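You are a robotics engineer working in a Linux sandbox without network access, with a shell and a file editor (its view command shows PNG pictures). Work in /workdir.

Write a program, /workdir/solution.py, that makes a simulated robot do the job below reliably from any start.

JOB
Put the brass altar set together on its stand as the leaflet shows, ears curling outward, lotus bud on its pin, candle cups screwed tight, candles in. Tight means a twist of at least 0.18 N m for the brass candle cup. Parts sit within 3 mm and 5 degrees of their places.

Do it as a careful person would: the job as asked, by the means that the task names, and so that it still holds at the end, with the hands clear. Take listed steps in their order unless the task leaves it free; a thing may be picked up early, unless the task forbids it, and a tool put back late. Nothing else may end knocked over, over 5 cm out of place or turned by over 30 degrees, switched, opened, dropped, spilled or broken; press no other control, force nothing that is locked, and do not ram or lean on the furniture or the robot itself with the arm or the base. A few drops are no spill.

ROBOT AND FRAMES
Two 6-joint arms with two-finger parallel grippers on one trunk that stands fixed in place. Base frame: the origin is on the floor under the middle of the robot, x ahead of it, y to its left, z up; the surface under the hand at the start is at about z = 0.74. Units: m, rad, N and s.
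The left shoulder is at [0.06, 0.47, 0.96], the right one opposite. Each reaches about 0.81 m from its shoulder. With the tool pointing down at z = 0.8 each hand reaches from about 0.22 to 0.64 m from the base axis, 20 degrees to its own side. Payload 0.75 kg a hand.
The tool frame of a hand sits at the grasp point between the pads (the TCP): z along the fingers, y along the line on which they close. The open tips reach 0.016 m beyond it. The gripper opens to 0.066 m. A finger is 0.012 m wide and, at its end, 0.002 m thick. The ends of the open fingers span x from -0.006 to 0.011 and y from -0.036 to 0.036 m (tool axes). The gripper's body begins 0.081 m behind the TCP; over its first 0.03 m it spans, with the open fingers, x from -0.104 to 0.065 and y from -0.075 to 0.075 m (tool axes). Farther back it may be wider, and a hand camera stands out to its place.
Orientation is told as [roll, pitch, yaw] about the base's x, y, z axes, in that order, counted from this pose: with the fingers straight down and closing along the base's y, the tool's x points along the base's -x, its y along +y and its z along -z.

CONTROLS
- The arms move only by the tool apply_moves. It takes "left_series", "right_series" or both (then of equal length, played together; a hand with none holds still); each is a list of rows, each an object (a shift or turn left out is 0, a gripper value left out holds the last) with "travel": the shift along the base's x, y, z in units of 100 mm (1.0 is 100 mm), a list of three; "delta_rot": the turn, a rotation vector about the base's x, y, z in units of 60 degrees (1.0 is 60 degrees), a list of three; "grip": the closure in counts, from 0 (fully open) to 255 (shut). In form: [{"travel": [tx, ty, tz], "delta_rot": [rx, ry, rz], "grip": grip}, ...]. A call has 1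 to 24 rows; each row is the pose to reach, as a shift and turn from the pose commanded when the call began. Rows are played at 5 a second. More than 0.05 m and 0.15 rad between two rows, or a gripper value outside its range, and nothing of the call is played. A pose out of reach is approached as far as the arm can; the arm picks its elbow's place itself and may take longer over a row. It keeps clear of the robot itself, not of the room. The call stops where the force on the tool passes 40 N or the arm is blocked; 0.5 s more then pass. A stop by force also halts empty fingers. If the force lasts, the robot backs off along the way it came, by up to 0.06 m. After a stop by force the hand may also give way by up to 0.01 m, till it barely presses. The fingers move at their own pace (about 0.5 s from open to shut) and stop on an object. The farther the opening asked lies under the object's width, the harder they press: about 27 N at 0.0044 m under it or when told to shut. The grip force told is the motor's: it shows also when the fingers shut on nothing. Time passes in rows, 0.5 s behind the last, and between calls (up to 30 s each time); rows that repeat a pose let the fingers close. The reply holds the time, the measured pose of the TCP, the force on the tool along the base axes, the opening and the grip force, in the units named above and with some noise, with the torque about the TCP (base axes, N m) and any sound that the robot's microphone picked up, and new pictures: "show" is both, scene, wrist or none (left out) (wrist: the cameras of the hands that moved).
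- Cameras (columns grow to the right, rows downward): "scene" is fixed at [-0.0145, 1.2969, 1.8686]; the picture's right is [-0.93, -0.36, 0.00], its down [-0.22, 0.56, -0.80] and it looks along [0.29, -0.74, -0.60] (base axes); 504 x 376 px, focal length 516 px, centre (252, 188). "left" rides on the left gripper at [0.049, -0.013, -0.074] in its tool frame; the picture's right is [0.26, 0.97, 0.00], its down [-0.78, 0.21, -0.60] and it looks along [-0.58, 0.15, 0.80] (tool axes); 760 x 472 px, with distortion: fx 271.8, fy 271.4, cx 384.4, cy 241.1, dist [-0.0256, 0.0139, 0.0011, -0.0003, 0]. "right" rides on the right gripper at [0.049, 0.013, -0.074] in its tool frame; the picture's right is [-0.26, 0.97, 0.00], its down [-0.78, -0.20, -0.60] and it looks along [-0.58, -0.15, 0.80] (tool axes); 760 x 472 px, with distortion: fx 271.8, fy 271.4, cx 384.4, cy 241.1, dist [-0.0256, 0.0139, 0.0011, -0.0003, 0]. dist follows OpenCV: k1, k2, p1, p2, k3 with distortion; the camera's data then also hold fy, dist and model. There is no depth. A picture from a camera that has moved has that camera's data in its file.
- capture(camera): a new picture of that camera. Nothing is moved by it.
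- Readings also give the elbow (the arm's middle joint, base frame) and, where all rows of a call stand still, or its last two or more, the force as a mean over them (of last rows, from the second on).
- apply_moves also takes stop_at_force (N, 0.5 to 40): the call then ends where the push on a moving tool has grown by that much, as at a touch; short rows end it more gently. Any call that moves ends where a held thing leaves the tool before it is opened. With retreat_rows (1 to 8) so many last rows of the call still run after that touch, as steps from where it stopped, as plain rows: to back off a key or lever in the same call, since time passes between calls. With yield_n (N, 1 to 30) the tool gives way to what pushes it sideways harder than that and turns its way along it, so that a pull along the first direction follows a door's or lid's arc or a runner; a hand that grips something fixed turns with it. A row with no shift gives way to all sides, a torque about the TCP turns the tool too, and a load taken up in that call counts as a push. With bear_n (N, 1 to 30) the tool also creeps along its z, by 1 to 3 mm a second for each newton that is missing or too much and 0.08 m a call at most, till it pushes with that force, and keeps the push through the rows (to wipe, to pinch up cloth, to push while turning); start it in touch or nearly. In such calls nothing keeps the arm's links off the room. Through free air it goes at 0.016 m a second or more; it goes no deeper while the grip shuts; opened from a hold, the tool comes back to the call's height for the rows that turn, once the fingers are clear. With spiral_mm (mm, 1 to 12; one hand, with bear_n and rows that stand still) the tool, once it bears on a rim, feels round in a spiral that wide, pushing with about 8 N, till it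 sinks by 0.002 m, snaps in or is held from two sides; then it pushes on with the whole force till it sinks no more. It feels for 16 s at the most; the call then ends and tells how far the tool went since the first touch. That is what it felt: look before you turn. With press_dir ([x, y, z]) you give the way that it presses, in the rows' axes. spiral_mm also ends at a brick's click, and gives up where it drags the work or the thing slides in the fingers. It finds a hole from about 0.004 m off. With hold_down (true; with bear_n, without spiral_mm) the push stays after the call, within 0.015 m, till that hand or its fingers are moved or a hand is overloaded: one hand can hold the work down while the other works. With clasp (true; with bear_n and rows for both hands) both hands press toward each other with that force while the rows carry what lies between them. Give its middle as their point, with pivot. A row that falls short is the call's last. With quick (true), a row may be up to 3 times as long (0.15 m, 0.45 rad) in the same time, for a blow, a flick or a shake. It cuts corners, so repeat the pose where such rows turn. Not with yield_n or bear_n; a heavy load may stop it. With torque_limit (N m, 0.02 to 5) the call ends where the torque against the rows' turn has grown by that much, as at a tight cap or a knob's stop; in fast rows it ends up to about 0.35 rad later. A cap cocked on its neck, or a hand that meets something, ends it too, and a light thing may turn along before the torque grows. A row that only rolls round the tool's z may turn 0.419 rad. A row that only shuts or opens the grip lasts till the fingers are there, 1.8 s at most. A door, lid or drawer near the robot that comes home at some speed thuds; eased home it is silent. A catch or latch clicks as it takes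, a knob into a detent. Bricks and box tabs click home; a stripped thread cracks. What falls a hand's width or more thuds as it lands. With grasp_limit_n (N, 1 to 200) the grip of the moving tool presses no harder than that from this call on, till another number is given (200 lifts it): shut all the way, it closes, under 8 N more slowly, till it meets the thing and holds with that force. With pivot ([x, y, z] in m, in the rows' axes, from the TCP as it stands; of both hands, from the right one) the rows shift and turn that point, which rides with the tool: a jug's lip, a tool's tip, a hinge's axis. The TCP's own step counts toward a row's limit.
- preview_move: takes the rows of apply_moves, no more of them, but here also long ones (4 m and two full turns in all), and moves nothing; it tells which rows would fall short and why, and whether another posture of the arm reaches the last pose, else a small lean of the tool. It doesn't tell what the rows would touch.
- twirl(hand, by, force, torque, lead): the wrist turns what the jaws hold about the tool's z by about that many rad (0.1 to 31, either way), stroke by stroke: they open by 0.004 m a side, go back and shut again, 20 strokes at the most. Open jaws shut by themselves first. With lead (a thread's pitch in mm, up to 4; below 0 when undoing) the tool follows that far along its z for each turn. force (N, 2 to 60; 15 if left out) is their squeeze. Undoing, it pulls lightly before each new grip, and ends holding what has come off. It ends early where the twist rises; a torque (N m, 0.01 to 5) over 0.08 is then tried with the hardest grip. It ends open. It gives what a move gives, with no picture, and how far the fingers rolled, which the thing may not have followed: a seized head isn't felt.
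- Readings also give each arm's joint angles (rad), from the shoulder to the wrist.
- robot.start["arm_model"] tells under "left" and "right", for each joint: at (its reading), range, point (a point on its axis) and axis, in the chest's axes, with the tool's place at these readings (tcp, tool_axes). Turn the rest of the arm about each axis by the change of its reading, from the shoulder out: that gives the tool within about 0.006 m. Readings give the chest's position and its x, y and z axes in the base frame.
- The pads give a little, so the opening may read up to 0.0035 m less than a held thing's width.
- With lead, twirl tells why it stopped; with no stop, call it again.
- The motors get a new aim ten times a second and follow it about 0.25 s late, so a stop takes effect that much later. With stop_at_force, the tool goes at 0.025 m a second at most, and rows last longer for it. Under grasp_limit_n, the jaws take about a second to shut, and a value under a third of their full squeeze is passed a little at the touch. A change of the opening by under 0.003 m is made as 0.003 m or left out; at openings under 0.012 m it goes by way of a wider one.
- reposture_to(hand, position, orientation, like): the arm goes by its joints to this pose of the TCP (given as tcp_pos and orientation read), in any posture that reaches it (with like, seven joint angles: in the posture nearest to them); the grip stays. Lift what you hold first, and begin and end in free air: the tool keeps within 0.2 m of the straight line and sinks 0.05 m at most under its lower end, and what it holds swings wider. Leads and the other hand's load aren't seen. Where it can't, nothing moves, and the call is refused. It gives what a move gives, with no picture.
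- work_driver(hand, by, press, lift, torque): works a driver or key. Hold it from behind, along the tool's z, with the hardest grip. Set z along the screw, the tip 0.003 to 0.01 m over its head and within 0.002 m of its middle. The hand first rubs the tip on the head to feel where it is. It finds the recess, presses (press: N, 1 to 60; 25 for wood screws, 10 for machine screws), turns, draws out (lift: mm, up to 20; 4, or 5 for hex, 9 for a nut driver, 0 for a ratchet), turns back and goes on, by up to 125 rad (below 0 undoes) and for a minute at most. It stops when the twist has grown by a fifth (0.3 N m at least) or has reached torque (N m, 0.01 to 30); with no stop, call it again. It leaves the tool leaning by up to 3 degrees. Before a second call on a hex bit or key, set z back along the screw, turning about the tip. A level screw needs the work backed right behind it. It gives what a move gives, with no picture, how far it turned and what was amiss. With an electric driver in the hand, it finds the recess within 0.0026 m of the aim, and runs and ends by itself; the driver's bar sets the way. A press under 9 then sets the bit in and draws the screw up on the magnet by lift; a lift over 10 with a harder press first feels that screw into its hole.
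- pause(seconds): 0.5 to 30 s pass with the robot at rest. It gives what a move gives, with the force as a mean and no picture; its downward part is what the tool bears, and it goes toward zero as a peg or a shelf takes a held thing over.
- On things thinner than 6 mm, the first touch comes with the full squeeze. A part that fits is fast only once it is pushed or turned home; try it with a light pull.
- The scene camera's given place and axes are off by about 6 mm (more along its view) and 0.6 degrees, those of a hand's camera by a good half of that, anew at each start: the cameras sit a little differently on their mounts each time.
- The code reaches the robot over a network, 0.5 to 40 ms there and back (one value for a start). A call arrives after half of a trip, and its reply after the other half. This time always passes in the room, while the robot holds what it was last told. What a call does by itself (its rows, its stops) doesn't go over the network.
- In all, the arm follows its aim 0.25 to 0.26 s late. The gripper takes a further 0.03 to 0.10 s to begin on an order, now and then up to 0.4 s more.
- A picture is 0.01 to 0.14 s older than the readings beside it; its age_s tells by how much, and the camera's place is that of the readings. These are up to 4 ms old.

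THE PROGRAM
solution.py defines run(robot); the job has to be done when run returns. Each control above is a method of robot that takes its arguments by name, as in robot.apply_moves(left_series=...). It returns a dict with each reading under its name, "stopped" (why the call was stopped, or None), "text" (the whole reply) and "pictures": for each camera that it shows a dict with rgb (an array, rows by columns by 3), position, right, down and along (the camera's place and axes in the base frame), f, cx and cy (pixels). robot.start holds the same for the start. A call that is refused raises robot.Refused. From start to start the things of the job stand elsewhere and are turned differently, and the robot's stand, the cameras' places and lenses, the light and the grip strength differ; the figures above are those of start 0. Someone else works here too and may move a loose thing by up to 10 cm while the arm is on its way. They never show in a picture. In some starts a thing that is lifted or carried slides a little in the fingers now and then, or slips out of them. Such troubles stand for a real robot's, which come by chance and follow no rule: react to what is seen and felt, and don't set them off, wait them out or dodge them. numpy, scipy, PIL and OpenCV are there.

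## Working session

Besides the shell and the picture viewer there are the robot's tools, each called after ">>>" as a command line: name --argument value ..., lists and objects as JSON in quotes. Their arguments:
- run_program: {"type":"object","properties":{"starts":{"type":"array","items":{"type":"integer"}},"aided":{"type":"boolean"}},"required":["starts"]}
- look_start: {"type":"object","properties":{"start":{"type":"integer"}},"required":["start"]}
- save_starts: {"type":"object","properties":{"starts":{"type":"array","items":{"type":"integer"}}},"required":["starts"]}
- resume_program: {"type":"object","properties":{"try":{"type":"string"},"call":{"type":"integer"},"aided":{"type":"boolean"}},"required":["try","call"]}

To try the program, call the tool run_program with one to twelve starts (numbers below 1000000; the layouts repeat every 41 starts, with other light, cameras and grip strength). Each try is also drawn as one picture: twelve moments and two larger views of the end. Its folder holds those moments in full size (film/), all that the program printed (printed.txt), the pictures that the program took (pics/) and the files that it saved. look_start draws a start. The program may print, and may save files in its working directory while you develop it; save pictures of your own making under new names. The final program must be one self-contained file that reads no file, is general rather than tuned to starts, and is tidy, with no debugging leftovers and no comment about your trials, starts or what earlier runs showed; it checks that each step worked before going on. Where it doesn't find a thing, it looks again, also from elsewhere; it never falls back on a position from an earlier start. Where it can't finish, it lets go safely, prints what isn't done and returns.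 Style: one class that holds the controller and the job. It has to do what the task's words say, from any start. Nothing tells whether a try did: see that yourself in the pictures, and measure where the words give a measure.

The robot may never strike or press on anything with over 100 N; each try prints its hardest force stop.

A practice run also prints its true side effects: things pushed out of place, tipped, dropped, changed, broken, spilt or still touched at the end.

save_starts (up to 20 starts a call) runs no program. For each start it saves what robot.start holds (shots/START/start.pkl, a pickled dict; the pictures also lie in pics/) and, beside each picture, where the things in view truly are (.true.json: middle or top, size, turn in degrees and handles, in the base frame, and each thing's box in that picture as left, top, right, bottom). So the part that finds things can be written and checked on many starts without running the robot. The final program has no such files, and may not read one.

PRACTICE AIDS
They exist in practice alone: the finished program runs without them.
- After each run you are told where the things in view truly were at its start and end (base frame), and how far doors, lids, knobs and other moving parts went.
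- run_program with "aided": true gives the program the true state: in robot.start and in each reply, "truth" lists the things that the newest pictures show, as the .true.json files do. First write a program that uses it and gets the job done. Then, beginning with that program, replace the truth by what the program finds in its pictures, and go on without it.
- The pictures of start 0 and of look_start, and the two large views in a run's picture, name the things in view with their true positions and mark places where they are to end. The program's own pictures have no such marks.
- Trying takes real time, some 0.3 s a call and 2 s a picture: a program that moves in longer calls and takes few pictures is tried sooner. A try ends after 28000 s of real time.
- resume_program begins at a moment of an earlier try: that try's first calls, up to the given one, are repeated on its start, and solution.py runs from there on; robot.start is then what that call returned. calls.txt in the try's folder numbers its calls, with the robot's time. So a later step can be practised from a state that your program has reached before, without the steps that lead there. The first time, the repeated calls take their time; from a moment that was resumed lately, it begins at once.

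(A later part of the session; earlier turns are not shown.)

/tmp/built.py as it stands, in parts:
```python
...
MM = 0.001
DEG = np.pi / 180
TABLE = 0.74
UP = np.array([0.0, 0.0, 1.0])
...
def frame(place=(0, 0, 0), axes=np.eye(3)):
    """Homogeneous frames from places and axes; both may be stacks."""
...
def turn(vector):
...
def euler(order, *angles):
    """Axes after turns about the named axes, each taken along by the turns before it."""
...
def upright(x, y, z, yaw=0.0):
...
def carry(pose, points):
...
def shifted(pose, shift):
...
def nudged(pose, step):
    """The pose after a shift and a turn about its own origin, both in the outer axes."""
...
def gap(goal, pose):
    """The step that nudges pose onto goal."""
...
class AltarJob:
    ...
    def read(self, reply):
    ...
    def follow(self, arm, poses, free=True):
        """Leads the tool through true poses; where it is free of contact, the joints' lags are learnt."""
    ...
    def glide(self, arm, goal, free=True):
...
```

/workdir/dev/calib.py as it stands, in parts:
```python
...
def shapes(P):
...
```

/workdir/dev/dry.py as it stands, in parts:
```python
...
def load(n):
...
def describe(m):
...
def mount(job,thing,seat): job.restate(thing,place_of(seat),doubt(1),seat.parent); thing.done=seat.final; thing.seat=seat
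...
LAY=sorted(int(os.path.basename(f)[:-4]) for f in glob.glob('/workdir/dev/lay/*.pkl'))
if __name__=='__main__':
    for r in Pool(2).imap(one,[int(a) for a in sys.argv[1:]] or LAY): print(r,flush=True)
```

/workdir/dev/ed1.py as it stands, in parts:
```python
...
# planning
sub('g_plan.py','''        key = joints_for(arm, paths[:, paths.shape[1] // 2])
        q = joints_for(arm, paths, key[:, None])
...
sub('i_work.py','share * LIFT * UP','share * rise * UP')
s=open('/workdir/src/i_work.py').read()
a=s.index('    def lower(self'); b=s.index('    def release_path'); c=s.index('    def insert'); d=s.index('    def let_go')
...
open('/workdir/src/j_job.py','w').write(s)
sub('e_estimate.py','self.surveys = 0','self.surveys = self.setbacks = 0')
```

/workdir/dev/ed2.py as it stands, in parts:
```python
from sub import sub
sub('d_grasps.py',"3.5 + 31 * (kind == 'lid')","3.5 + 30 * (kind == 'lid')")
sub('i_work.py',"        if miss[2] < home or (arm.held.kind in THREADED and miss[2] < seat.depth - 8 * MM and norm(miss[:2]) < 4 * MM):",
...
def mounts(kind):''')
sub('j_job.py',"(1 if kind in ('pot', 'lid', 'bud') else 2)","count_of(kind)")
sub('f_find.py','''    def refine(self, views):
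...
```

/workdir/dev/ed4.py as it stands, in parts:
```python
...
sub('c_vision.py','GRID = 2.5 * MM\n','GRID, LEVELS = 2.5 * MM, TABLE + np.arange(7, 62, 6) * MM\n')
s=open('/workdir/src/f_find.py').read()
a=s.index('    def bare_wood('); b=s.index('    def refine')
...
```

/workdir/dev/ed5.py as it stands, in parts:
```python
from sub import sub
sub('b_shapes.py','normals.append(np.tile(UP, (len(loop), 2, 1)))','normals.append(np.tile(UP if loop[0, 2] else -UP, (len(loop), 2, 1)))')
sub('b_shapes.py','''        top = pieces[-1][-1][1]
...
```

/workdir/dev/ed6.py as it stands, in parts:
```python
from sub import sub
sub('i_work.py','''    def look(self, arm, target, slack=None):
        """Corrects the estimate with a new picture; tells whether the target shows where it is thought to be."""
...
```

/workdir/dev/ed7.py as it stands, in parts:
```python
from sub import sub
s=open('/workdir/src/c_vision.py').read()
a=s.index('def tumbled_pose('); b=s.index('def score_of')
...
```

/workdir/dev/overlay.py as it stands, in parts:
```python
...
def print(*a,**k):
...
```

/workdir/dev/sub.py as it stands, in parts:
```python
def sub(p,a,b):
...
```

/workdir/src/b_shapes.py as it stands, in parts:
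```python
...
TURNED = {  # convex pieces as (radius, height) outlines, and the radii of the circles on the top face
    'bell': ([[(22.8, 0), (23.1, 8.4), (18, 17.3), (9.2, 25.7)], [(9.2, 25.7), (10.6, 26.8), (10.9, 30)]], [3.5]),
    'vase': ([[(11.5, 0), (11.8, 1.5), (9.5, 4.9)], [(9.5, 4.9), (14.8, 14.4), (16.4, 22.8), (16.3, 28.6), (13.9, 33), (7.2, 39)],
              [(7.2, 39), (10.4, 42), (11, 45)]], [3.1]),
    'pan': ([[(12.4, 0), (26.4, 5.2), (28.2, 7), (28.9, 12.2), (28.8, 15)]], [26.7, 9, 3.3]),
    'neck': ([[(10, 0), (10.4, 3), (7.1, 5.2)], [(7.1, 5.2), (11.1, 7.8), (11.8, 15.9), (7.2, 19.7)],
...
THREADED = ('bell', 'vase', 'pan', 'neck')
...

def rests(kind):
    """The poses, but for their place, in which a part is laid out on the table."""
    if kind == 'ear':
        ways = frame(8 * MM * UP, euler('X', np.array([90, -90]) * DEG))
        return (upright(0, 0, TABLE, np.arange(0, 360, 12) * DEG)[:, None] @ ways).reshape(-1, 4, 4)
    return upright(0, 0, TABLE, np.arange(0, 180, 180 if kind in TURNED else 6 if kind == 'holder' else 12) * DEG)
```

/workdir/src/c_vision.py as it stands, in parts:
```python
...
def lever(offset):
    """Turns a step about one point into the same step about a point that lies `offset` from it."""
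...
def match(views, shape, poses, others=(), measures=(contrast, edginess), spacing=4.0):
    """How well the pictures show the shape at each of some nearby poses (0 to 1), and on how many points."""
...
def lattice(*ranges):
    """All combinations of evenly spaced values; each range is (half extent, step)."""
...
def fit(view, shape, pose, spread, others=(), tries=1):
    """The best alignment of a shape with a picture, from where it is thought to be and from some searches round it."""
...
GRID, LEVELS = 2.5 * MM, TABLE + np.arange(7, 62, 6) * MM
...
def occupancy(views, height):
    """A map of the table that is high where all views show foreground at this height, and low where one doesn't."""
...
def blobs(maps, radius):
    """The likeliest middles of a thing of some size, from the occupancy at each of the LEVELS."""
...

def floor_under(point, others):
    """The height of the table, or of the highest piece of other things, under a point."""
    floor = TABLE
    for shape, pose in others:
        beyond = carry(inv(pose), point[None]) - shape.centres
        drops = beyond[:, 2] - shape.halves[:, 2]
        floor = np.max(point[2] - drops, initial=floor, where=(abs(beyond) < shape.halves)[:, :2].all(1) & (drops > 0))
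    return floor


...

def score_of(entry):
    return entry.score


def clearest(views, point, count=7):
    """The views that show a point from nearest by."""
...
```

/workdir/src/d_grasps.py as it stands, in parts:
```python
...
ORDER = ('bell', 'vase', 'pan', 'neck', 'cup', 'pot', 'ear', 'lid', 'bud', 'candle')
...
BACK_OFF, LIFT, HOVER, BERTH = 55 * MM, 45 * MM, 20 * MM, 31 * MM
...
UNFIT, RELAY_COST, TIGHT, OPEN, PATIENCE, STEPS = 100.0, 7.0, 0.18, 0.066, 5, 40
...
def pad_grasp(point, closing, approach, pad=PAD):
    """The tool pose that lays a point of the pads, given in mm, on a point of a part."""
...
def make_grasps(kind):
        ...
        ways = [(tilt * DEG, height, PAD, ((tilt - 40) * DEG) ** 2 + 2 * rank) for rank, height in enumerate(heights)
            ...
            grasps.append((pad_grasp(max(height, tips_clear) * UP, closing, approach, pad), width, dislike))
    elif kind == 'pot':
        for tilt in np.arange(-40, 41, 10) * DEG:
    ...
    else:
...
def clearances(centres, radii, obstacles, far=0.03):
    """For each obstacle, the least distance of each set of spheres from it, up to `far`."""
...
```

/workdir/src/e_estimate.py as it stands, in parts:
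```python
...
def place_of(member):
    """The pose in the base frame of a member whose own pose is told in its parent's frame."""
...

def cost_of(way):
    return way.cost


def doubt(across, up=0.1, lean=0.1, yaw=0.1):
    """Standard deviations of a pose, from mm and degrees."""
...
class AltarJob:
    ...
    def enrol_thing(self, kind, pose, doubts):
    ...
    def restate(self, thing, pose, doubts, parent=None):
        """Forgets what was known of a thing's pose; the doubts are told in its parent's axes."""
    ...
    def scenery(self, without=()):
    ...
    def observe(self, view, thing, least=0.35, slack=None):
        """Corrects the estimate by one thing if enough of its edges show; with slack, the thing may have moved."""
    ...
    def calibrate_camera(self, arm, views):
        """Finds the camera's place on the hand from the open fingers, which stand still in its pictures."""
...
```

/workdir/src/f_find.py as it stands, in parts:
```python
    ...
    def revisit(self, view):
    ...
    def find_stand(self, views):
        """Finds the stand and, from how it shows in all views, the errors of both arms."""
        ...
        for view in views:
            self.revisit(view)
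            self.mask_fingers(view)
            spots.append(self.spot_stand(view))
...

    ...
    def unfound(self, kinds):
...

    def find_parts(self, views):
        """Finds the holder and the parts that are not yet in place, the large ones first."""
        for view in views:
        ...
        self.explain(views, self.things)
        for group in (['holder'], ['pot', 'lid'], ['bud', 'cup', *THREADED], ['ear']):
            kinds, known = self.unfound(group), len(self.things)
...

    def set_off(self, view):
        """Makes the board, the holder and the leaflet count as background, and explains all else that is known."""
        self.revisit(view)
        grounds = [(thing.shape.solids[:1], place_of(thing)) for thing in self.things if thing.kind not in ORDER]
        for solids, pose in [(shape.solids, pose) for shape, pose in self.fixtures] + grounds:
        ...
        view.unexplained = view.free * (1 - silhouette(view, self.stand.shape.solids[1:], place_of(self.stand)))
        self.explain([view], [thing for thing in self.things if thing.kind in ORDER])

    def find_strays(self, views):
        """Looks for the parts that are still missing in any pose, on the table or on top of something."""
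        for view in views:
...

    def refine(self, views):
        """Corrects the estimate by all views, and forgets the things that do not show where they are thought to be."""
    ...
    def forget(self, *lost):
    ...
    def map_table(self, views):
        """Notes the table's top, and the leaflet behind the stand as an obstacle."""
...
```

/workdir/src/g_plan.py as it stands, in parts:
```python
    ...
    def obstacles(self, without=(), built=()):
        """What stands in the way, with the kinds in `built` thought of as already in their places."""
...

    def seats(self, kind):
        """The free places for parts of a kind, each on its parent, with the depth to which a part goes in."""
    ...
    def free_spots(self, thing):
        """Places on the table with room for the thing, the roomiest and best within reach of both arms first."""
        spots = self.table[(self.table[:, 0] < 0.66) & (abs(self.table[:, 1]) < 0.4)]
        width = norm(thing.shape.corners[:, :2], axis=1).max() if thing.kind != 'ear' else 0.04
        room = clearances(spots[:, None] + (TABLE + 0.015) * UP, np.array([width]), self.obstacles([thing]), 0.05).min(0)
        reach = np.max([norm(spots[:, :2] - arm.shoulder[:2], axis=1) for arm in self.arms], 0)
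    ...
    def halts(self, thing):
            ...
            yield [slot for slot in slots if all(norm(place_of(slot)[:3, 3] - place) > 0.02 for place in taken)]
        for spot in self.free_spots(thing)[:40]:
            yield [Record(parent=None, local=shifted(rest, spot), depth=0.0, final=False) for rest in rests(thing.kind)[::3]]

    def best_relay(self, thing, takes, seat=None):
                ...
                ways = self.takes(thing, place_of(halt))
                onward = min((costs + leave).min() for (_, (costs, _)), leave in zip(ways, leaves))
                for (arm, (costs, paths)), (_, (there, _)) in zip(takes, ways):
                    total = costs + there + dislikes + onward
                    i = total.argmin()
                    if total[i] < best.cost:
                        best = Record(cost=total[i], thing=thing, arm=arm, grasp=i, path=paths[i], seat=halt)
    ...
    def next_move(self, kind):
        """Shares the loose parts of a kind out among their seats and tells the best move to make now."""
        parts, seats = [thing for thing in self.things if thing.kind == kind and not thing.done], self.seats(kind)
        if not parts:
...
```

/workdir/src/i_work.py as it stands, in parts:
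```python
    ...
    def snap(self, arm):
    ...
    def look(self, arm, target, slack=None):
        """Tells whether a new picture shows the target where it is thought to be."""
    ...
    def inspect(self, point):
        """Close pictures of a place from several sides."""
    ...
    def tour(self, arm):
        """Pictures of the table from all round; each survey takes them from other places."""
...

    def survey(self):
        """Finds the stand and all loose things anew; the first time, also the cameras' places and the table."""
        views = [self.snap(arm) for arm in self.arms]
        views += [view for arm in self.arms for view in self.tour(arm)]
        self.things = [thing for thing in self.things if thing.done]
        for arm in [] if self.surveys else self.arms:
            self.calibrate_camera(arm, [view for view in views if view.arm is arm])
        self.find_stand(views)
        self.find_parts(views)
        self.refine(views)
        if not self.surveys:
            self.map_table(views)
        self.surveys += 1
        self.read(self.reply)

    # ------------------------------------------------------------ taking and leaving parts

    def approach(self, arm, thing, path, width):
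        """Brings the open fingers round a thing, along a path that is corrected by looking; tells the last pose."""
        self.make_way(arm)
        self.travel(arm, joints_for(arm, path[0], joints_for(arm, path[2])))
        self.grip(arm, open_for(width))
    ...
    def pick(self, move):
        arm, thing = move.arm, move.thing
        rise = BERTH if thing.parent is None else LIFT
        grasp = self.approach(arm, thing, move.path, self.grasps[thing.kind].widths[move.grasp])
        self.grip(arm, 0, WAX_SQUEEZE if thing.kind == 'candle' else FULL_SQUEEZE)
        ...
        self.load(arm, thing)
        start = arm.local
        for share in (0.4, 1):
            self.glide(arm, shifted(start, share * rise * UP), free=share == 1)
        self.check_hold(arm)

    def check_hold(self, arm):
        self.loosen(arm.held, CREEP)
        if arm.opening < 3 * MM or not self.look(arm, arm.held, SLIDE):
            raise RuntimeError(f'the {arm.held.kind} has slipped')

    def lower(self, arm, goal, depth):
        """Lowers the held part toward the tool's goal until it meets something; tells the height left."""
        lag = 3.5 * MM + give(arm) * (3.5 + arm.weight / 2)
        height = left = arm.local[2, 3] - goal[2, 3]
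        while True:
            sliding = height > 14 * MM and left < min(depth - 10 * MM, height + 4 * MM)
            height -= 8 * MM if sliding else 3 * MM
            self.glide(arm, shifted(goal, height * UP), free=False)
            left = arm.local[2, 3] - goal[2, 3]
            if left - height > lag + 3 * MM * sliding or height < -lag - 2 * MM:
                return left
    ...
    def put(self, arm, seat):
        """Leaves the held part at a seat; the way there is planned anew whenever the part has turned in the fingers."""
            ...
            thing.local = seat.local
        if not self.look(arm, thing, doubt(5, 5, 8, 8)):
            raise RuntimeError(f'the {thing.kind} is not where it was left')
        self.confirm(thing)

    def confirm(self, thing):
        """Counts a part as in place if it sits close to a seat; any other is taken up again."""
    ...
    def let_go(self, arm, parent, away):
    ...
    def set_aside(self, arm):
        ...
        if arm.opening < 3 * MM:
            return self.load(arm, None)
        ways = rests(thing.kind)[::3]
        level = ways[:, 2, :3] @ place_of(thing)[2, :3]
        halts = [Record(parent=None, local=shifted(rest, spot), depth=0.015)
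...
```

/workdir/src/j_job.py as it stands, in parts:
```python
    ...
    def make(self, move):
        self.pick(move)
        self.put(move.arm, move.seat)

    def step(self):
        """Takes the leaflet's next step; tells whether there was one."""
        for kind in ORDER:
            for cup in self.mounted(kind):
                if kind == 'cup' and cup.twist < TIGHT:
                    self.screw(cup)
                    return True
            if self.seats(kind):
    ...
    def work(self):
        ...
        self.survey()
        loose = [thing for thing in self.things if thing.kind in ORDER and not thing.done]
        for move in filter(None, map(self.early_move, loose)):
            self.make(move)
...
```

View /workdir/dev/v/a.png

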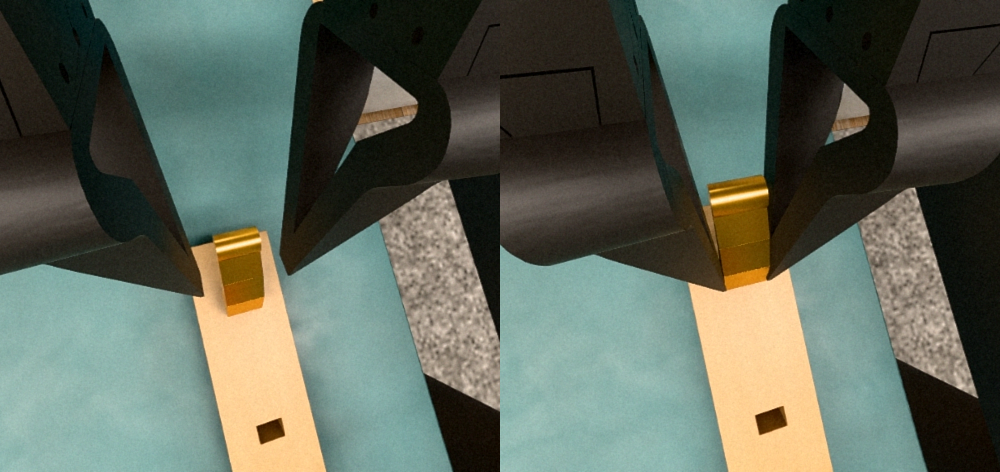

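```bash
cd /workdir/dev && grep -h wind ../runs/033*/printed.txt | awk '{print $6}' | sort -n | awk '{a[NR]=$1}END{print NR,a[int(NR*.02)],a[int(NR*.25)],a[int(NR*.5)],a[int(NR*.75)],a[int(NR*.9)],a[NR]}'; for f in ../runs/03[23]*/printed.txt; do awk '/STROKE/{if(n)p();n=0} /wind #/{a[++n]=$6} function p(){l=a[n];m=n;for(i=1;i<=m;i++)b[i]=a[i];k=asort(b);printf "%s/%s ",b[int(k/2)],l;delete b} END{if(n)p()}' $f; done; echo; cat > ed8.py <<'E'
from sub import sub
s=open('/workdir/src/c_vision.py').read()
a=s.index('def floor_under('); b=s.index('def score_of')
s=s[:a]+'''def floors_near(point, others):
    """The heights of the table and of the pieces of other things on which something near a point may rest."""
    floors = {TABLE}
    for shape, pose in others:
        beyond = carry(inv(pose), point[None]) - shape.centres
        drops = beyond[:, 2] - shape.halves[:, 2]
        broad = (shape.halves[:, :2] > 0.02) & (abs(beyond) < shape.halves + 0.01)[:, :2]
        floors.update((point[2] - drops[broad.all(1) & (drops > -0.02)]).round(3))
    return np.array(sorted(floors))


def tumbled_poses(views, shape, spins, middle, others):
    """The poses, in any orientation, in which a shape at rest near a point matches the pictures best."""
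    def placed(axes, spots, *how):
        poses = frame(spots - axes @ shape.middle * (1 - UP) - (shape.corners @ axes[2]).min() * UP, axes)
        scores = match(views, shape, poses, *how)[0]
        return Record(score=scores.max(), pose=poses[scores.argmax()], spot=spots[scores.argmax()])

    wide, fine = (lattice((extent, step), (extent, step), (0, 1)) * MM
                  for extent, step in ((np.clip(0.75 * shape.radius / MM, 15, 24), 3), (4, 1)))
    spots = np.vstack([wide + (*middle[:2], floor) for floor in floors_near(middle, others)])
    found = [placed(axes, spots, (), (contrast, edginess), 7.0) for spin in spins
             for axes in euler('ZYZ', np.arange(140) * 2.4, np.arccos(np.linspace(1, -1, 140)), spin)]
    for count, size in ((16, 9), (12, 6), (10, 4), (8, 3)):
        turns, kept = turn(np.vstack([np.zeros(3), np.eye(3), -np.eye(3)]) * size * DEG), []
        for entry in sorted(found, key=score_of, reverse=True):
            apart = [abs(entry.pose - other.pose)[:3, 0 if len(spins) > 1 else 2:3].max() for other in kept]
            if len(kept) < count and min(apart, default=1) > 0.4:
                kept.append(entry)
        found = [max((placed(axes, entry.spot + fine, others) for axes in entry.pose[:3, :3] @ turns), key=score_of)
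                 for entry in kept]
    return found


def fitted_support(views, shape, pose, others):
    """The share of a shape's edges that show when it is fitted to each picture by itself."""
    root = lever(-pose[:3, :3] @ shape.middle) * doubt(1.5, 1.5, 4, 4)
    fits = [fit(view, shape, pose, root @ root.T, others) for view in views]
    return sum(found.support * found.count for found in fits) / (sum(found.count for found in fits) + 5)


'''+s[b:]
open('/workdir/src/c_vision.py','w').write(s)
s=open('/workdir/src/f_find.py').read()
a=s.index('    def find_strays('); b=s.index('    def refine')
s=s[:a]+'''    def stray_at(self, views, middle):
        """The missing part, and its pose, that best explains what shows near a point."""
        near, others, found = clearest(views, middle, 6), self.scenery(), [Record(score=0.0)]
        for kind in dict.fromkeys(self.unfound(ORDER)):
            spins = np.arange(0, 1 if kind in TURNED else 360 if kind == 'ear' else 180, 45) * DEG
            for entry in tumbled_poses(near, self.shapes[kind], spins, middle, others):
                support = fitted_support(near, self.shapes[kind], entry.pose, others)
                found.append(Record(kind=kind, pose=entry.pose, score=support + min(entry.score, 0.5) + entry.score / 5))
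        return max(found, key=score_of)

    def find_strays(self, views):
        """Looks for the parts that are still missing in any pose, first in the views and then from close by."""
        for view in views:
            self.revisit(view)
            self.set_off(view)
        self.read(self.reply)
        size = min(0.6 * self.shapes[kind].radius for kind in self.unfound(ORDER))
        middles = [middle for middle in blobs(np.array([occupancy(views, level) for level in LEVELS]), size)
                   if norm((self.table - middle)[:, :2], axis=1).min() < 0.05
                   and clearances(middle[None], np.zeros(1), self.fixtures).min() > 0]
        for middle in middles[:len(self.unfound(ORDER)) + 6]:
            if self.stray_at(views, middle).score > 0.8:
                close = [self.set_off(view) for view in self.inspect(middle)]
                entry = self.stray_at(views + close, middle)
                if entry.score > 0.85:
                    thing = self.enrol_thing(entry.kind, entry.pose, doubt(2, 1.5, 5, 5))
                    for view in close:
                        self.revisit(view)
                        self.observe(view, thing)
                    self.read(self.reply)

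'''+s[b:]
open('/workdir/src/f_find.py','w').write(s)
sub('f_find.py','''        self.revisit(view)
        grounds =''','''        grounds =''')
sub('f_find.py','''if thing.kind in ORDER])

    def stray''','''if thing.kind in ORDER])
        return view

    def stray''')
sub('f_find.py','''    def find_parts(self, views):
        """Finds the holder and the parts that are not yet in place, the large ones first."""''','''    def find_parts(self, views, groups):
        """Finds things as they are laid out on the table, group by group."""''')
sub('f_find.py',"for group in (['holder'], ['pot', 'lid'], ['bud', 'cup', *THREADED], ['ear']):","for group in groups:")
sub('f_find.py','''    def set_off(''','''    def find_seated(self, views):
        """Counts as in place what shows in a seat, also a missing part that has slid there by itself."""
        for kind in dict.fromkeys(self.unfound(ORDER)):
            for seat in self.seats(kind):
                self.restate(self.enrol_thing(kind, frame(), doubt(1)), place_of(seat), doubt(0.5, 1, 1, 1), seat.parent)
        self.refine(views)
        for thing in self.loose():
            self.confirm(thing)

    def set_off(''')
sub('g_plan.py','''    def seats(self''','''    def loose(self, kinds=ORDER):
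        return [thing for thing in self.things if thing.kind in kinds and not thing.done]

    def seats(self''')
sub('g_plan.py',"[thing for thing in self.things if thing.kind == kind and not thing.done], self.seats(kind)","self.loose([kind]), self.seats(kind)")
sub('j_job.py','''        loose = [thing for thing in self.things if thing.kind in ORDER and not thing.done]
        for move in filter(None, map(self.early_move, loose)):''','''        for move in filter(None, map(self.early_move, self.loose())):''')
s=open('/workdir/src/i_work.py').read()
a=s.index('    def survey('); b=s.index('    # ------------------------------------------------------------ taking')
s=s[:a]+'''    def survey(self):
        """Finds whatever is not where it was thought to be; the first time, also the cameras' places and the table."""
        views = [self.snap(arm) for arm in self.arms]
        views += [view for arm in self.arms for view in self.tour(arm)]
        first, self.surveys = not self.surveys, self.surveys + 1
        afresh = first or self.setbacks == PATIENCE - 1
        self.forget(*(thing for thing in self.things if thing.kind == 'holder' or (afresh and not thing.done)))
        for arm in self.arms if first else []:
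            self.calibrate_camera(arm, [view for view in views if view.arm is arm])
        self.find_stand(views)
        if not afresh:
            self.refine(views)
        self.find_parts(views, [['holder']] + afresh * [['pot', 'lid'], ['bud', 'cup', *THREADED], ['ear']])
        self.find_seated(views)
        if first:
            self.map_table(views)
        if self.unfound(ORDER):
            self.find_strays(views)
        self.read(self.reply)

'''+s[b:]
a=s.index("        start = arm.local\n        for share in (0.4, 1):"); b=s.index('    def check_hold')
s=s[:a]+'''        start = arm.local
        if socket:
            self.draw_out(arm)
        for share in (1,) if socket else (0.5, 1):
            self.glide(arm, shifted(start, share * (LIFT if socket else BERTH) * UP), free=share == 1)
        self.check_hold(arm)
        if socket and socket.kind == 'holder' and self.look(arm, socket, doubt(4, 12, 8, 4)):
            if place_of(socket)[2, 3] > TABLE + 7 * MM:
                self.glide(arm, start, free=False)
                self.let_go(arm, socket, BACK_OFF * UP)
                raise RuntimeError(f'the holder hangs on the {thing.kind}')

    def draw_out(self, arm):
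        """Draws the held part out of its hole, upright and rocking, so that a light holder does not hang on it."""
        pose, count = place_of(arm.held), np.arange(22)
        rocks = 2.5 * DEG * np.sin(0.9 * count)[:, None] * euler('Z', 0.25 * count)[:, :, 0]
        steps = np.c_[np.outer(np.maximum(count - 2, 0), MM * UP), np.cross(pose[:3, 2], UP) + rocks]
        self.follow(arm, nudged(pose, steps) @ inv(arm.held.local), free=False)

'''+s[b:]
open('/workdir/src/i_work.py','w').write(s)
sub('i_work.py','''        arm, thing = move.arm, move.thing
        rise = BERTH if thing.parent is None else LIFT
''','''        arm, thing, socket = move.arm, move.thing, move.thing.parent
''')
sub('i_work.py','''            return self.load(arm, None)
        ways = rests(thing.kind)[::3]
''','''            self.forget(thing)
            return self.load(arm, None)
        ways = np.concatenate([rests(thing.kind)[::3], poises(thing.kind, thing.shape)[:99 * tumbled(thing)]])
''')
sub('b_shapes.py','''def rests(kind):''','''def poises(kind, shape):
    """The poses, but for their place, in which a part that is let go lies on its side or drops back onto its foot."""
    tilts = {'bell': (30, 50, 120), 'pan': (35, 60, 78), 'lid': (40,), 'pot': (15, 90)}.get(kind, (90,))
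    axes = np.concatenate([euler('ZX', np.arange(0, 360, 45) * DEG, tilt * DEG) for tilt in tilts])
    return frame((TABLE - (axes[:, 2] @ shape.corners.T).min(1, keepdims=True)) * UP - axes @ shape.middle * (1 - UP), axes)


def rests(kind):''')
sub('e_estimate.py','''def cost_of(way):''','''def tumbled(thing):
    return thing.kind != 'ear' and place_of(thing)[2, 2] < 0.8


def cost_of(way):''')
sub('i_work.py',"np.concatenate([rests(thing.kind)[::3], poises(thing.kind, thing.shape)[:99 * tumbled(thing)]])","ways_down(thing)")
sub('e_estimate.py','''def cost_of(way):''','''def ways_down(thing):
    """The poses, but for their place, in which a thing may be set down on the table."""
    return np.concatenate([rests(thing.kind)[::3]] + [poises(thing.kind, thing.shape)] * int(tumbled(thing)))


def cost_of(way):''')
sub('g_plan.py',"for rest in rests(thing.kind)[::3]]","for rest in ways_down(thing)]")
sub('g_plan.py',"for spot in self.free_spots(thing)[:40]:","for spot in self.free_spots(thing)[:40:4 if tumbled(thing) else 1]:")
sub('g_plan.py',"        width = norm(thing.shape.corners[:, :2], axis=1).max() if thing.kind != 'ear' else 0.04\n","        width = norm(thing.shape.corners[:, :2], axis=1).max() + (0.025 if tumbled(thing) else 0.008 * (thing.kind == 'ear'))\n")
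sub('g_plan.py','''                onward = min((costs + leave).min() for (_, (costs, _)), leave in zip(ways, leaves))
''','''                onward = min((costs + leave).min() for (_, (costs, _)), leave in zip(ways, leaves))
                if tumbled(thing):
                    rise, fall = (halt.local - place_of(thing))[2, 2], 1 - halt.local[2, 2]
                    onward = 3 * fall + min(onward, 15 + 15 * fall if rise > 0.3 else 40 + 5 * fall)
''')
sub('j_job.py','''        self.put(move.arm, move.seat)
''','''        self.put(move.arm, move.seat)
        if move.thing.kind != 'ear' and move.seat.local[2, 2] < 0.99:
            self.forget(move.thing)
            self.survey()
        elif self.look(move.arm, move.thing, doubt(5, 5, 8, 8)):
            self.confirm(move.thing)
        else:
            raise RuntimeError(f'the {move.thing.kind} is not where it was left')
''')
sub('i_work.py','''        if not self.look(arm, thing, doubt(5, 5, 8, 8)):
            raise RuntimeError(f'the {thing.kind} is not where it was left')
        self.confirm(thing)
''','')
sub('d_grasps.py','''    elif kind == 'pot':''','''        if kind in ('vase', 'neck', 'cup', 'bud'):
            length = TURNED[kind][0][-1][-1][1]
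            grasps += [(pad_grasp(length / 2 * UP, side * UP, np.array([1, 0, 0])), length, 5) for side in (-1, 1)]
    elif kind == 'pot':''')
E
python3 ed8.py; cat > ff.py <<'E'
"""fallen-part planning test"""
from dry import *
POSES=dict(bell=(120,180),vase=(75,90,180),pan=(180,),neck=(90,180),cup=(88,180),bud=(90,114),candle=(90,),lid=(120,),pot=(90,))
def one(a):
    n,kind,tl,seed=a; rng=np.random.default_rng(seed); job=load(n); t0=time.time()
    for k in ORDER[:ORDER.index(kind)]:
        while job.seats(k): mount(job,job.loose([k])[0],job.seats(k)[0])
    P=job.loose([kind]); t=P[rng.integers(len(P))]
    for o in P:
        if o is not t: mount(job,o,max(job.seats(kind),key=lambda s:norm(gap(place_of(s),place_of(t))[:3])))
    for _ in range(200):
        R=euler('ZX',rng.uniform(0,6.28),tl*DEG); p=place_of(t)[:3,3]+rng.normal(0,.05,3); p[2]=TABLE-(t.shape.corners@R[2]).min(); T=frame(p,R)
        if clearances(carry(T,t.shape.corners),np.zeros(len(t.shape.corners)),job.obstacles([t])).min()>0 and norm((job.table-p)[:,:2],axis=1).min()<.03: break
    job.restate(t,T,doubt(1)); out=[]
    for _ in range(4):
        try: m=job.next_move(kind)
        except RuntimeError: out.append('FAIL'); break
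        out.append(describe(m)+'' if m.seat.final else describe(m)+' t%.0f'%np.degrees(np.arccos(m.seat.local[2,2]))); mount(job,t,m.seat)
        if m.seat.final: break
        if m.seat.local[2,2]>.15: job.restate(t,upright(*m.seat.local[:2,3],TABLE,np.arctan2(*m.seat.local[1::-1,0])),doubt(1))
    return '%d %s %d (%.2f %.2f) %ds: '%(n,kind,tl,*p[:2],time.time()-t0)+' | '.join(out)
if __name__=='__main__':
    A=[(LAY[(7*i+5*r)%len(LAY)],k,tl,i+100*r) for r in range(2) for i,(k,tl) in enumerate((k,tl) for k in POSES for tl in POSES[k]) if not sys.argv[1:] or k in sys.argv]
    for r in Pool(2).imap(one,A): print(r,flush=True)
E
cd ..; ./build.sh e13; cd dev; time OMP_NUM_THREADS=1 python3 ff.py
```

```text
317 -0.08 -0.01 0.03 0.05 0.08 0.36
-0.02/0.26 -0.00/0.28 0.04/0.31 0.04/0.36 0.05/0.35 
1936 solution.py
0 bell 120 (0.38 0.23) 55s: belL> 9.0 t30 | belL 1.8
7 bell 180 (0.46 -0.50) 81s: belR> 17.2 t120 | belR 5.5
14 vase 75 (0.35 0.27) 0s: vasL 4.0
3 vase 90 (0.27 -0.10) 1s: vasL 1.0
10 vase 180 (0.45 0.25) 21s: vasL> 10.6 t90 | vasL 0.3
36 pan 180 (0.68 0.26) 32s: FAIL
6 neck 90 (0.60 -0.08) 17s: FAIL
13 neck 180 (0.29 -0.43) 17s: necR> 12.7 t90 | necR 1.9
2 cup 88 (0.25 0.39) 0s: cupL 3.8
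9 cup 180 (0.56 0.41) 15s: cupL> 10.6 t90 | cupL 0.5
22 bud 90 (0.35 0.11) 0s: budL 0.8
5 bud 114 (0.34 -0.19) 0s: budR 5.1
12 candle 90 (0.37 -0.10) 9s: FAIL
1 lid 120 (0.36 0.04) 37s: FAIL
8 pot 90 (0.37 0.08) 3s: FAIL
5 bell 120 (0.63 -0.03) 76s: FAIL
12 bell 180 (0.31 0.40) 71s: belL> 18.2 t120 | belL 5.5
1 vase 75 (0.40 0.26) 0s: vasL 0.6
8 vase 90 (0.51 0.27) 14s: vasL> 12.6 t90 | vasL 0.4
15 vase 180 (0.62 0.06) 18s: vasL> 16.2 t90 | vasL 0.5
4 pan 180 (0.76 -0.36) 35s: FAIL
11 neck 90 (0.26 0.13) 0s: necL 2.6
0 neck 180 (0.63 -0.18) 14s: FAIL
7 cup 88 (0.49 0.27) 0s: cupL 0.8
14 cup 180 (0.28 0.00) 14s: cupR> 11.3 t90 | cupR 0.7
3 bud 90 (0.39 0.17) 0s: budL 0.3
10 bud 114 (0.71 -0.20) 13s: FAIL
36 candle 90 (0.38 -0.24) 0s: canR 4.1
6 lid 120 (0.38 -0.01) 28s: FAIL
13 pot 90 (0.29 0.15) 3s: potL> 12.2 t15 | potL 6.1
real	5m5.099s
user	9m40.635s
sys	0m8.625s
```

```bash
cd /workdir && ls && wc -l src/*.py && cat build.sh && ls dev | head -200 | tr '\n' ' '
```

```text
build.sh
dev
pics
runs
shots
solution.py
src
start0
  191 src/a_head.py
  143 src/b_shapes.py
  343 src/c_vision.py
  165 src/d_grasps.py
  160 src/e_estimate.py
  193 src/f_find.py
  193 src/g_plan.py
  111 src/h_motion.py
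  253 src/i_work.py
   68 src/j_job.py
 1820 total
#!/bin/bash
cd /workdir
if [ -z "$1" ]; then cat src/[a-z]_*.py > solution.py; else cat src/[a-z]_*.py dev/overlay.py dev/$1.py > solution.py; fi
python3 -m pyflakes solution.py 2>/dev/null | head; python3 -c "import ast;ast.parse(open('/workdir/solution.py').read())"; wc -l solution.py
base0.py base1.py calib.py crop.py ctx.sh drop drop2 dry.py e10.py e11.py e12.py e13.py e14.py e15.py e16.py e17.py e5.py e6.py e7.py e8.py e9.py ed1.py ed2.py ed3.py ed4.py ed5.py ed6.py ed7.py ed8.py exp1.py exp2.py exp3.py exp4.py exp_base.py fa.py fb.py fc.py fd.py fe.py fell_61343.pkl fell_61345.pkl fell_61350.pkl fell_61366.pkl fell_61380.pkl fell_61392.pkl ff.py fing.pkl geo.py hyp_63304.pkl hyp_63316.pkl hyp_63421.pkl lay lib.py lk.py logger.py models.py mont.py overlay.py poses.txt qs.py rt.py show.py src_033 st.py stands.pkl stat.py sub.py t1.py t10.py t11.py t12.py t13.py t14.py t15.py t16.py t17.py t18.py t19.py t2.py t20.py t21.py t22.py t23.py t24.py t25.py t26.py t27.py t28.py t29.py t3.py t30.py t31.py t32.py t33.py t34.py t4.py t40.py t41.py t42.py t43.py t44.py t45.py t46.py t47.py t48.py t5.py t50.py t51.py t52.py t53.py t54.py t55.py t56.py t57.py t58.py t59.py t6.py t60.py t61.py t62.py t63.py t64.py t7.py t70.py t8.py t9.py tune.py v vis.py why.py 
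```

```bash
cd /workdir && cat src/i_work.py
```

```text
    # ------------------------------------------------------------ looking

    def snap(self, arm):
        self.play(arm, arm.aim, show='wrist')
        return self.take_view(arm)

    def glance(self, arm, without=None):
        """A new picture, by which the estimate has been corrected."""
        view = self.snap(arm)
        for thing in self.things:
            if thing is not without and norm(place_of(thing)[:3, 3] - view.pose[:3, 3]) < 0.4:
                self.observe(view, thing)
        return view

    def look(self, arm, target, slack=None):
        """Tells whether a new picture shows the target where it is thought to be."""
        return self.observe(self.glance(arm, target), target, 0.27, slack).taken

    def inspect(self, point):
        """Close pictures of a place from several sides."""
        arm, views = min(self.arms, key=lambda arm: norm(arm.shoulder - point)), []
        axes = pointing(*lattice((30, 15), (180, 15)).T * DEG)
        tools = frame(point - 0.075 * axes[..., 2], axes)
        eyes = (tools @ arm.camera.local)[:, :3, 3]
        costs = self.path_costs(arm, np.stack([tools] * 3, 1), OPEN, self.obstacles())
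        self.make_way(arm)
        while len(views) < 4 and costs.min() < UNFIT:
            self.travel(arm, joints_for(arm, tools[costs.argmin()]))
            views.append(self.glance(arm))
            costs += 12 * np.exp(-(norm(eyes - eyes[costs.argmin()], axis=1) / 0.1) ** 2)
        return views

    def tour(self, arm):
        """Pictures of the table from all round; each survey takes them from other places."""
        side, views = np.sign(arm.shoulder[1]), []
        shift = 0.025 * np.array([np.sin(2 * self.surveys), np.sin(4 * self.surveys), min(self.surveys, 1)])
        self.make_way(arm)
        for x, y, z, tilt, heading, roll in TOUR:
            axes = pointing(tilt * DEG, -side * heading * DEG, -side * roll * DEG)
            self.travel(arm, inverse(arm, frame(shift + (x, side * y, z), axes)))
            if arm.opening < OPEN - 3 * MM:
                self.grip(arm, OPEN)
            views.append(self.snap(arm))
        return views

    def survey(self):
        """Finds whatever is not where it was thought to be; the first time, also the cameras' places and the table."""
        views = [self.snap(arm) for arm in self.arms]
        views += [view for arm in self.arms for view in self.tour(arm)]
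        first, self.surveys = not self.surveys, self.surveys + 1
        afresh = first or self.setbacks == PATIENCE - 1
        self.forget(*(thing for thing in self.things if thing.kind == 'holder' or (afresh and not thing.done)))
        for arm in self.arms if first else []:
            self.calibrate_camera(arm, [view for view in views if view.arm is arm])
        self.find_stand(views)
        if not afresh:
            self.refine(views)
        self.find_parts(views, [['holder']] + afresh * [['pot', 'lid'], ['bud', 'cup', *THREADED], ['ear']])
        self.find_seated(views)
        if first:
            self.map_table(views)
        if self.unfound(ORDER):
            self.find_strays(views)
        self.read(self.reply)

    # ------------------------------------------------------------ taking and leaving parts

    def approach(self, arm, thing, path, width):
        """Brings the open fingers round a thing, along a path that is corrected by looking; tells the last pose."""
        self.make_way(arm)
        self.travel(arm, joints_for(arm, path[0], joints_for(arm, path[2])))
        self.grip(arm, open_for(width))
        path = inv(place_of(thing)) @ path
        for waypoint in path[:2]:
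            self.glide(arm, place_of(thing) @ waypoint)
            if not thing.done:
                self.loosen(thing, doubt(1.5, 0, 0, 1.5))
            if not self.look(arm, thing):
                raise RuntimeError(f'the {thing.kind} is not where it was')
        self.glide(arm, place_of(thing) @ shifted(path[2], 0.3 * gap(path[1], path[2])[:3]))
        self.settle(arm, place_of(thing) @ path[2])
        return path[2]

    def pick(self, move):
        arm, thing, socket = move.arm, move.thing, move.thing.parent
        grasp = self.approach(arm, thing, move.path, self.grasps[thing.kind].widths[move.grasp])
        self.grip(arm, 0, WAX_SQUEEZE if thing.kind == 'candle' else FULL_SQUEEZE)
        if arm.opening < 3 * MM:
            raise RuntimeError(f'the fingers missed the {thing.kind}')
        hold = inv(arm.local) @ place_of(thing)
        hold[1, 3] -= (hold @ grasp)[1, 3]
        self.restate(thing, arm.local @ hold, IN_HAND, arm)
        self.load(arm, thing)
        start = arm.local
        if socket:
            self.draw_out(arm)
        for share in (1,) if socket else (0.5, 1):
            self.glide(arm, shifted(start, share * (LIFT if socket else BERTH) * UP), free=share == 1)
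        self.check_hold(arm)
        if socket and socket.kind == 'holder' and self.look(arm, socket, doubt(4, 12, 8, 4)):
            if place_of(socket)[2, 3] > TABLE + 7 * MM:
                self.glide(arm, start, free=False)
                self.let_go(arm, socket, BACK_OFF * UP)
                raise RuntimeError(f'the holder hangs on the {thing.kind}')

    def draw_out(self, arm):
        """Draws the held part out of its hole, upright and rocking, so that a light holder does not hang on it."""
        pose, count = place_of(arm.held), np.arange(22)
        rocks = 2.5 * DEG * np.sin(0.9 * count)[:, None] * euler('Z', 0.25 * count)[:, :, 0]
        steps = np.c_[np.outer(np.maximum(count - 2, 0), MM * UP), np.cross(pose[:3, 2], UP) + rocks]
        self.follow(arm, nudged(pose, steps) @ inv(arm.held.local), free=False)

    def check_hold(self, arm):
        self.loosen(arm.held, CREEP)
        if arm.opening < 3 * MM or not self.look(arm, arm.held, SLIDE):
            raise RuntimeError(f'the {arm.held.kind} has slipped')

    def lower(self, arm, goal, depth):
        """Lowers the held part toward the tool's goal until it meets something; tells the height left."""
        lag = 3.5 * MM + give(arm) * (3.5 + arm.weight / 2)
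        height = left = arm.local[2, 3] - goal[2, 3]
        while True:
            sliding = height > 14 * MM and left < min(depth - 10 * MM, height + 4 * MM)
            height -= 8 * MM if sliding else 3 * MM
            self.glide(arm, shifted(goal, height * UP), free=False)
            left = arm.local[2, 3] - goal[2, 3]
            if left - height > lag + 3 * MM * sliding or height < -lag - 2 * MM:
                return left

    def rub(self, arm, goal):
        """Rubs the held part on what it has met, in a widening spiral; tells the shift at which it sank, if it did."""
        top = arm.local[2, 3]
        pressed = shifted(goal, (top - goal[2, 3] - 3.5 * MM - 1.5 * give(arm)) * UP)
        for arc in SPIRAL:
            self.follow(arm, shifted(pressed, arc), free=False)
            if arm.local[2, 3] < top - 2 * MM:
                return (arm.local - goal)[:3, 3] * (1 - UP)

    def release_path(self, arm, seat):
        """The cost and the tool's path for leaving the held part at a seat."""
        thing = arm.held
        hold = Record(poses=inv(thing.local)[None], widths=np.array([arm.opening]), turns=self.grasps[thing.kind].turns)
        (cost,), (path,) = self.handlings(arm, thing, place_of(seat), seat.depth + HOVER, hold)
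        return cost, path

    def insert(self, arm, seat, rest):
        """Brings the held part down into its seat, feeling for the mouth if need be; tells whether it went in."""
        def seated():
            return place_of(seat) @ rest @ inv(arm.held.local)

        self.glide(arm, shifted(seated(), (seat.depth + 10 * MM) * UP))
        self.check_hold(arm)
        goal, home = seated(), np.clip(seat.depth / 2, 3.5 * MM, 7 * MM)
        self.settle(arm, shifted(goal, (seat.depth + 3 * MM) * UP))
        left = self.lower(arm, goal, seat.depth)
        for _ in range(3):
            shift = self.rub(arm, goal) if seat.parent and left > home else None
            if shift is None:
                break
            left = self.lower(arm, shifted(goal, shift), seat.depth)
        self.look(arm, arm.held, SLIDE)
        miss = gap(place_of(arm.held), place_of(seat))
        threaded = arm.held.kind in THREADED and miss[2] < min(seat.depth - 8 * MM, 0.04) and norm(miss[:2]) < 4 * MM
        if miss[2] < home or threaded:
            return True
        self.glide(arm, shifted(goal, (seat.depth + HOVER) * UP), free=False)
        self.check_hold(arm)
        return False

    def put(self, arm, seat):
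        """Leaves the held part at a seat; the way there is planned anew whenever the part has turned in the fingers."""
        thing = arm.held
        for yaw in np.array([0, 0, 4, -4, 0]) * DEG:
            (cost, path), hold = self.release_path(arm, seat), thing.local
            if cost >= UNFIT:
                raise RuntimeError(f'the {thing.kind} sits badly in the fingers')
            rest = inv(place_of(seat)) @ path[2] @ hold @ upright(0, 0, 0, yaw)
            self.travel(arm, joints_for(arm, path[5], joints_for(arm, path[2])))
            self.check_hold(arm)
            if thing.local[:3, 2] @ hold[:3, 2] > np.cos(6 * DEG) and self.insert(arm, seat, rest):
                break
        else:
            raise RuntimeError(f'the {thing.kind} does not go in')
        self.let_go(arm, seat.parent, gap(path[0], path[2])[:3])
        if seat.final and thing.kind in THREADED:
            thing.local = seat.local

    def confirm(self, thing):
        """Counts a part as in place if it sits close to a seat; any other is taken up again."""
        pose, near = place_of(thing), 9 * MM if thing.kind in THREADED else 4.5 * MM
        for seat in self.seats(thing.kind):
            if norm(gap(pose, place_of(seat))[:3]) < near and (thing.kind in THREADED or pose[2, 2] > np.cos(7 * DEG)):
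                thing.done, thing.seat = True, seat
                if thing.kind in STACK:
                    self.restate(thing, place_of(seat), doubt(0.2, 3 if thing.kind == 'cup' else 0.3, 0.3), seat.parent)

    def let_go(self, arm, parent, away):
        thing = arm.held
        self.load(arm, None)
        self.glide(arm, arm.local, free=False)
        self.restate(thing, place_of(thing), doubt(1.5, 2, 3, 3), parent)
        self.grip(arm, open_for(arm.opening))
        start = arm.local
        for share in (0.45, 1):
            self.glide(arm, shifted(start, share * away))

    def set_aside(self, arm):
        """Sets whatever the hand still holds down on a free spot of the table."""
        thing = arm.held
        if arm.opening < 3 * MM:
            self.forget(thing)
            return self.load(arm, None)
        ways = ways_down(thing)
        level = ways[:, 2, :3] @ place_of(thing)[2, :3]
        halts = [Record(parent=None, local=shifted(rest, spot), depth=0.015)
                 for spot in self.free_spots(thing)[:24] for rest in ways[level > level.max() - 0.5]]
        _, path = min((self.release_path(arm, halt) for halt in halts),
                      key=lambda way: way[0] + abs(joints_for(arm, way[1][2], arm.q) - arm.q).max())
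        self.travel(arm, joints_for(arm, path[5], joints_for(arm, path[2])))
        self.lower(arm, path[2], 0.05)
        self.let_go(arm, None, gap(path[0], path[2])[:3])

    # ------------------------------------------------------------ screwing

    def wind(self, stroke, start, end):
        """Turns the tool about the cup's axis from one angle of the stroke to another; tells the twist then felt."""
        arm, angles = stroke.arm, np.linspace(start, end, int(abs(end - start) / 0.11) + 2)[1:]
        self.follow(arm, upright(*place_of(stroke.cup)[:3, 3], angles) @ stroke.hold, free=end > start)
        return self.reply[arm.side + '_torque'] @ arm.local[:3, 2] / arm.local[2, 2]

    def screw(self, cup):
        """Runs a cup down its thread stroke by stroke, in small steps once the twist rises, until it is tight."""
        stroke, width = self.best_stroke(cup), self.grasps['cup'].widths[0]
        arm, angle, turned, strained, twists = stroke.arm, 0.0, 0.0, 0.0, [0.04]
        self.approach(arm, cup, stroke.path, width)
        while turned < 7 * 2 * np.pi and cup.twist < 1.5 * TIGHT and (cup.twist < 1.15 * TIGHT or strained < 60 * DEG):
            if turned == 0 or angle < 3 * DEG - stroke.half:
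                self.grip(arm, open_for(width))
                self.wind(stroke, angle, stroke.half)
                self.grip(arm, 0)
                angle = stroke.half
            rising = max(twists[-3:]) - np.median(twists) > 0.07
            step = min((7 if rising else 28) * DEG, angle + stroke.half)
            twists.append(self.wind(stroke, angle, angle - step))
            angle, turned, strained = angle - step, turned + step, (strained + step) * rising
            cup.twist = max(twists[-8:]) - np.median(twists) if turned > 2 * np.pi else 0.0
        self.grip(arm, open_for(width))
        self.wind(stroke, angle, 0)
        self.glide(arm, stroke.path[0])
        self.loosen(self.stand, doubt(3, 0, 0, 1.2))
        self.restate(cup, place_of(cup.seat), doubt(0.2, 1.5, 0.3), self.stand)
        self.look(arm, cup)
```

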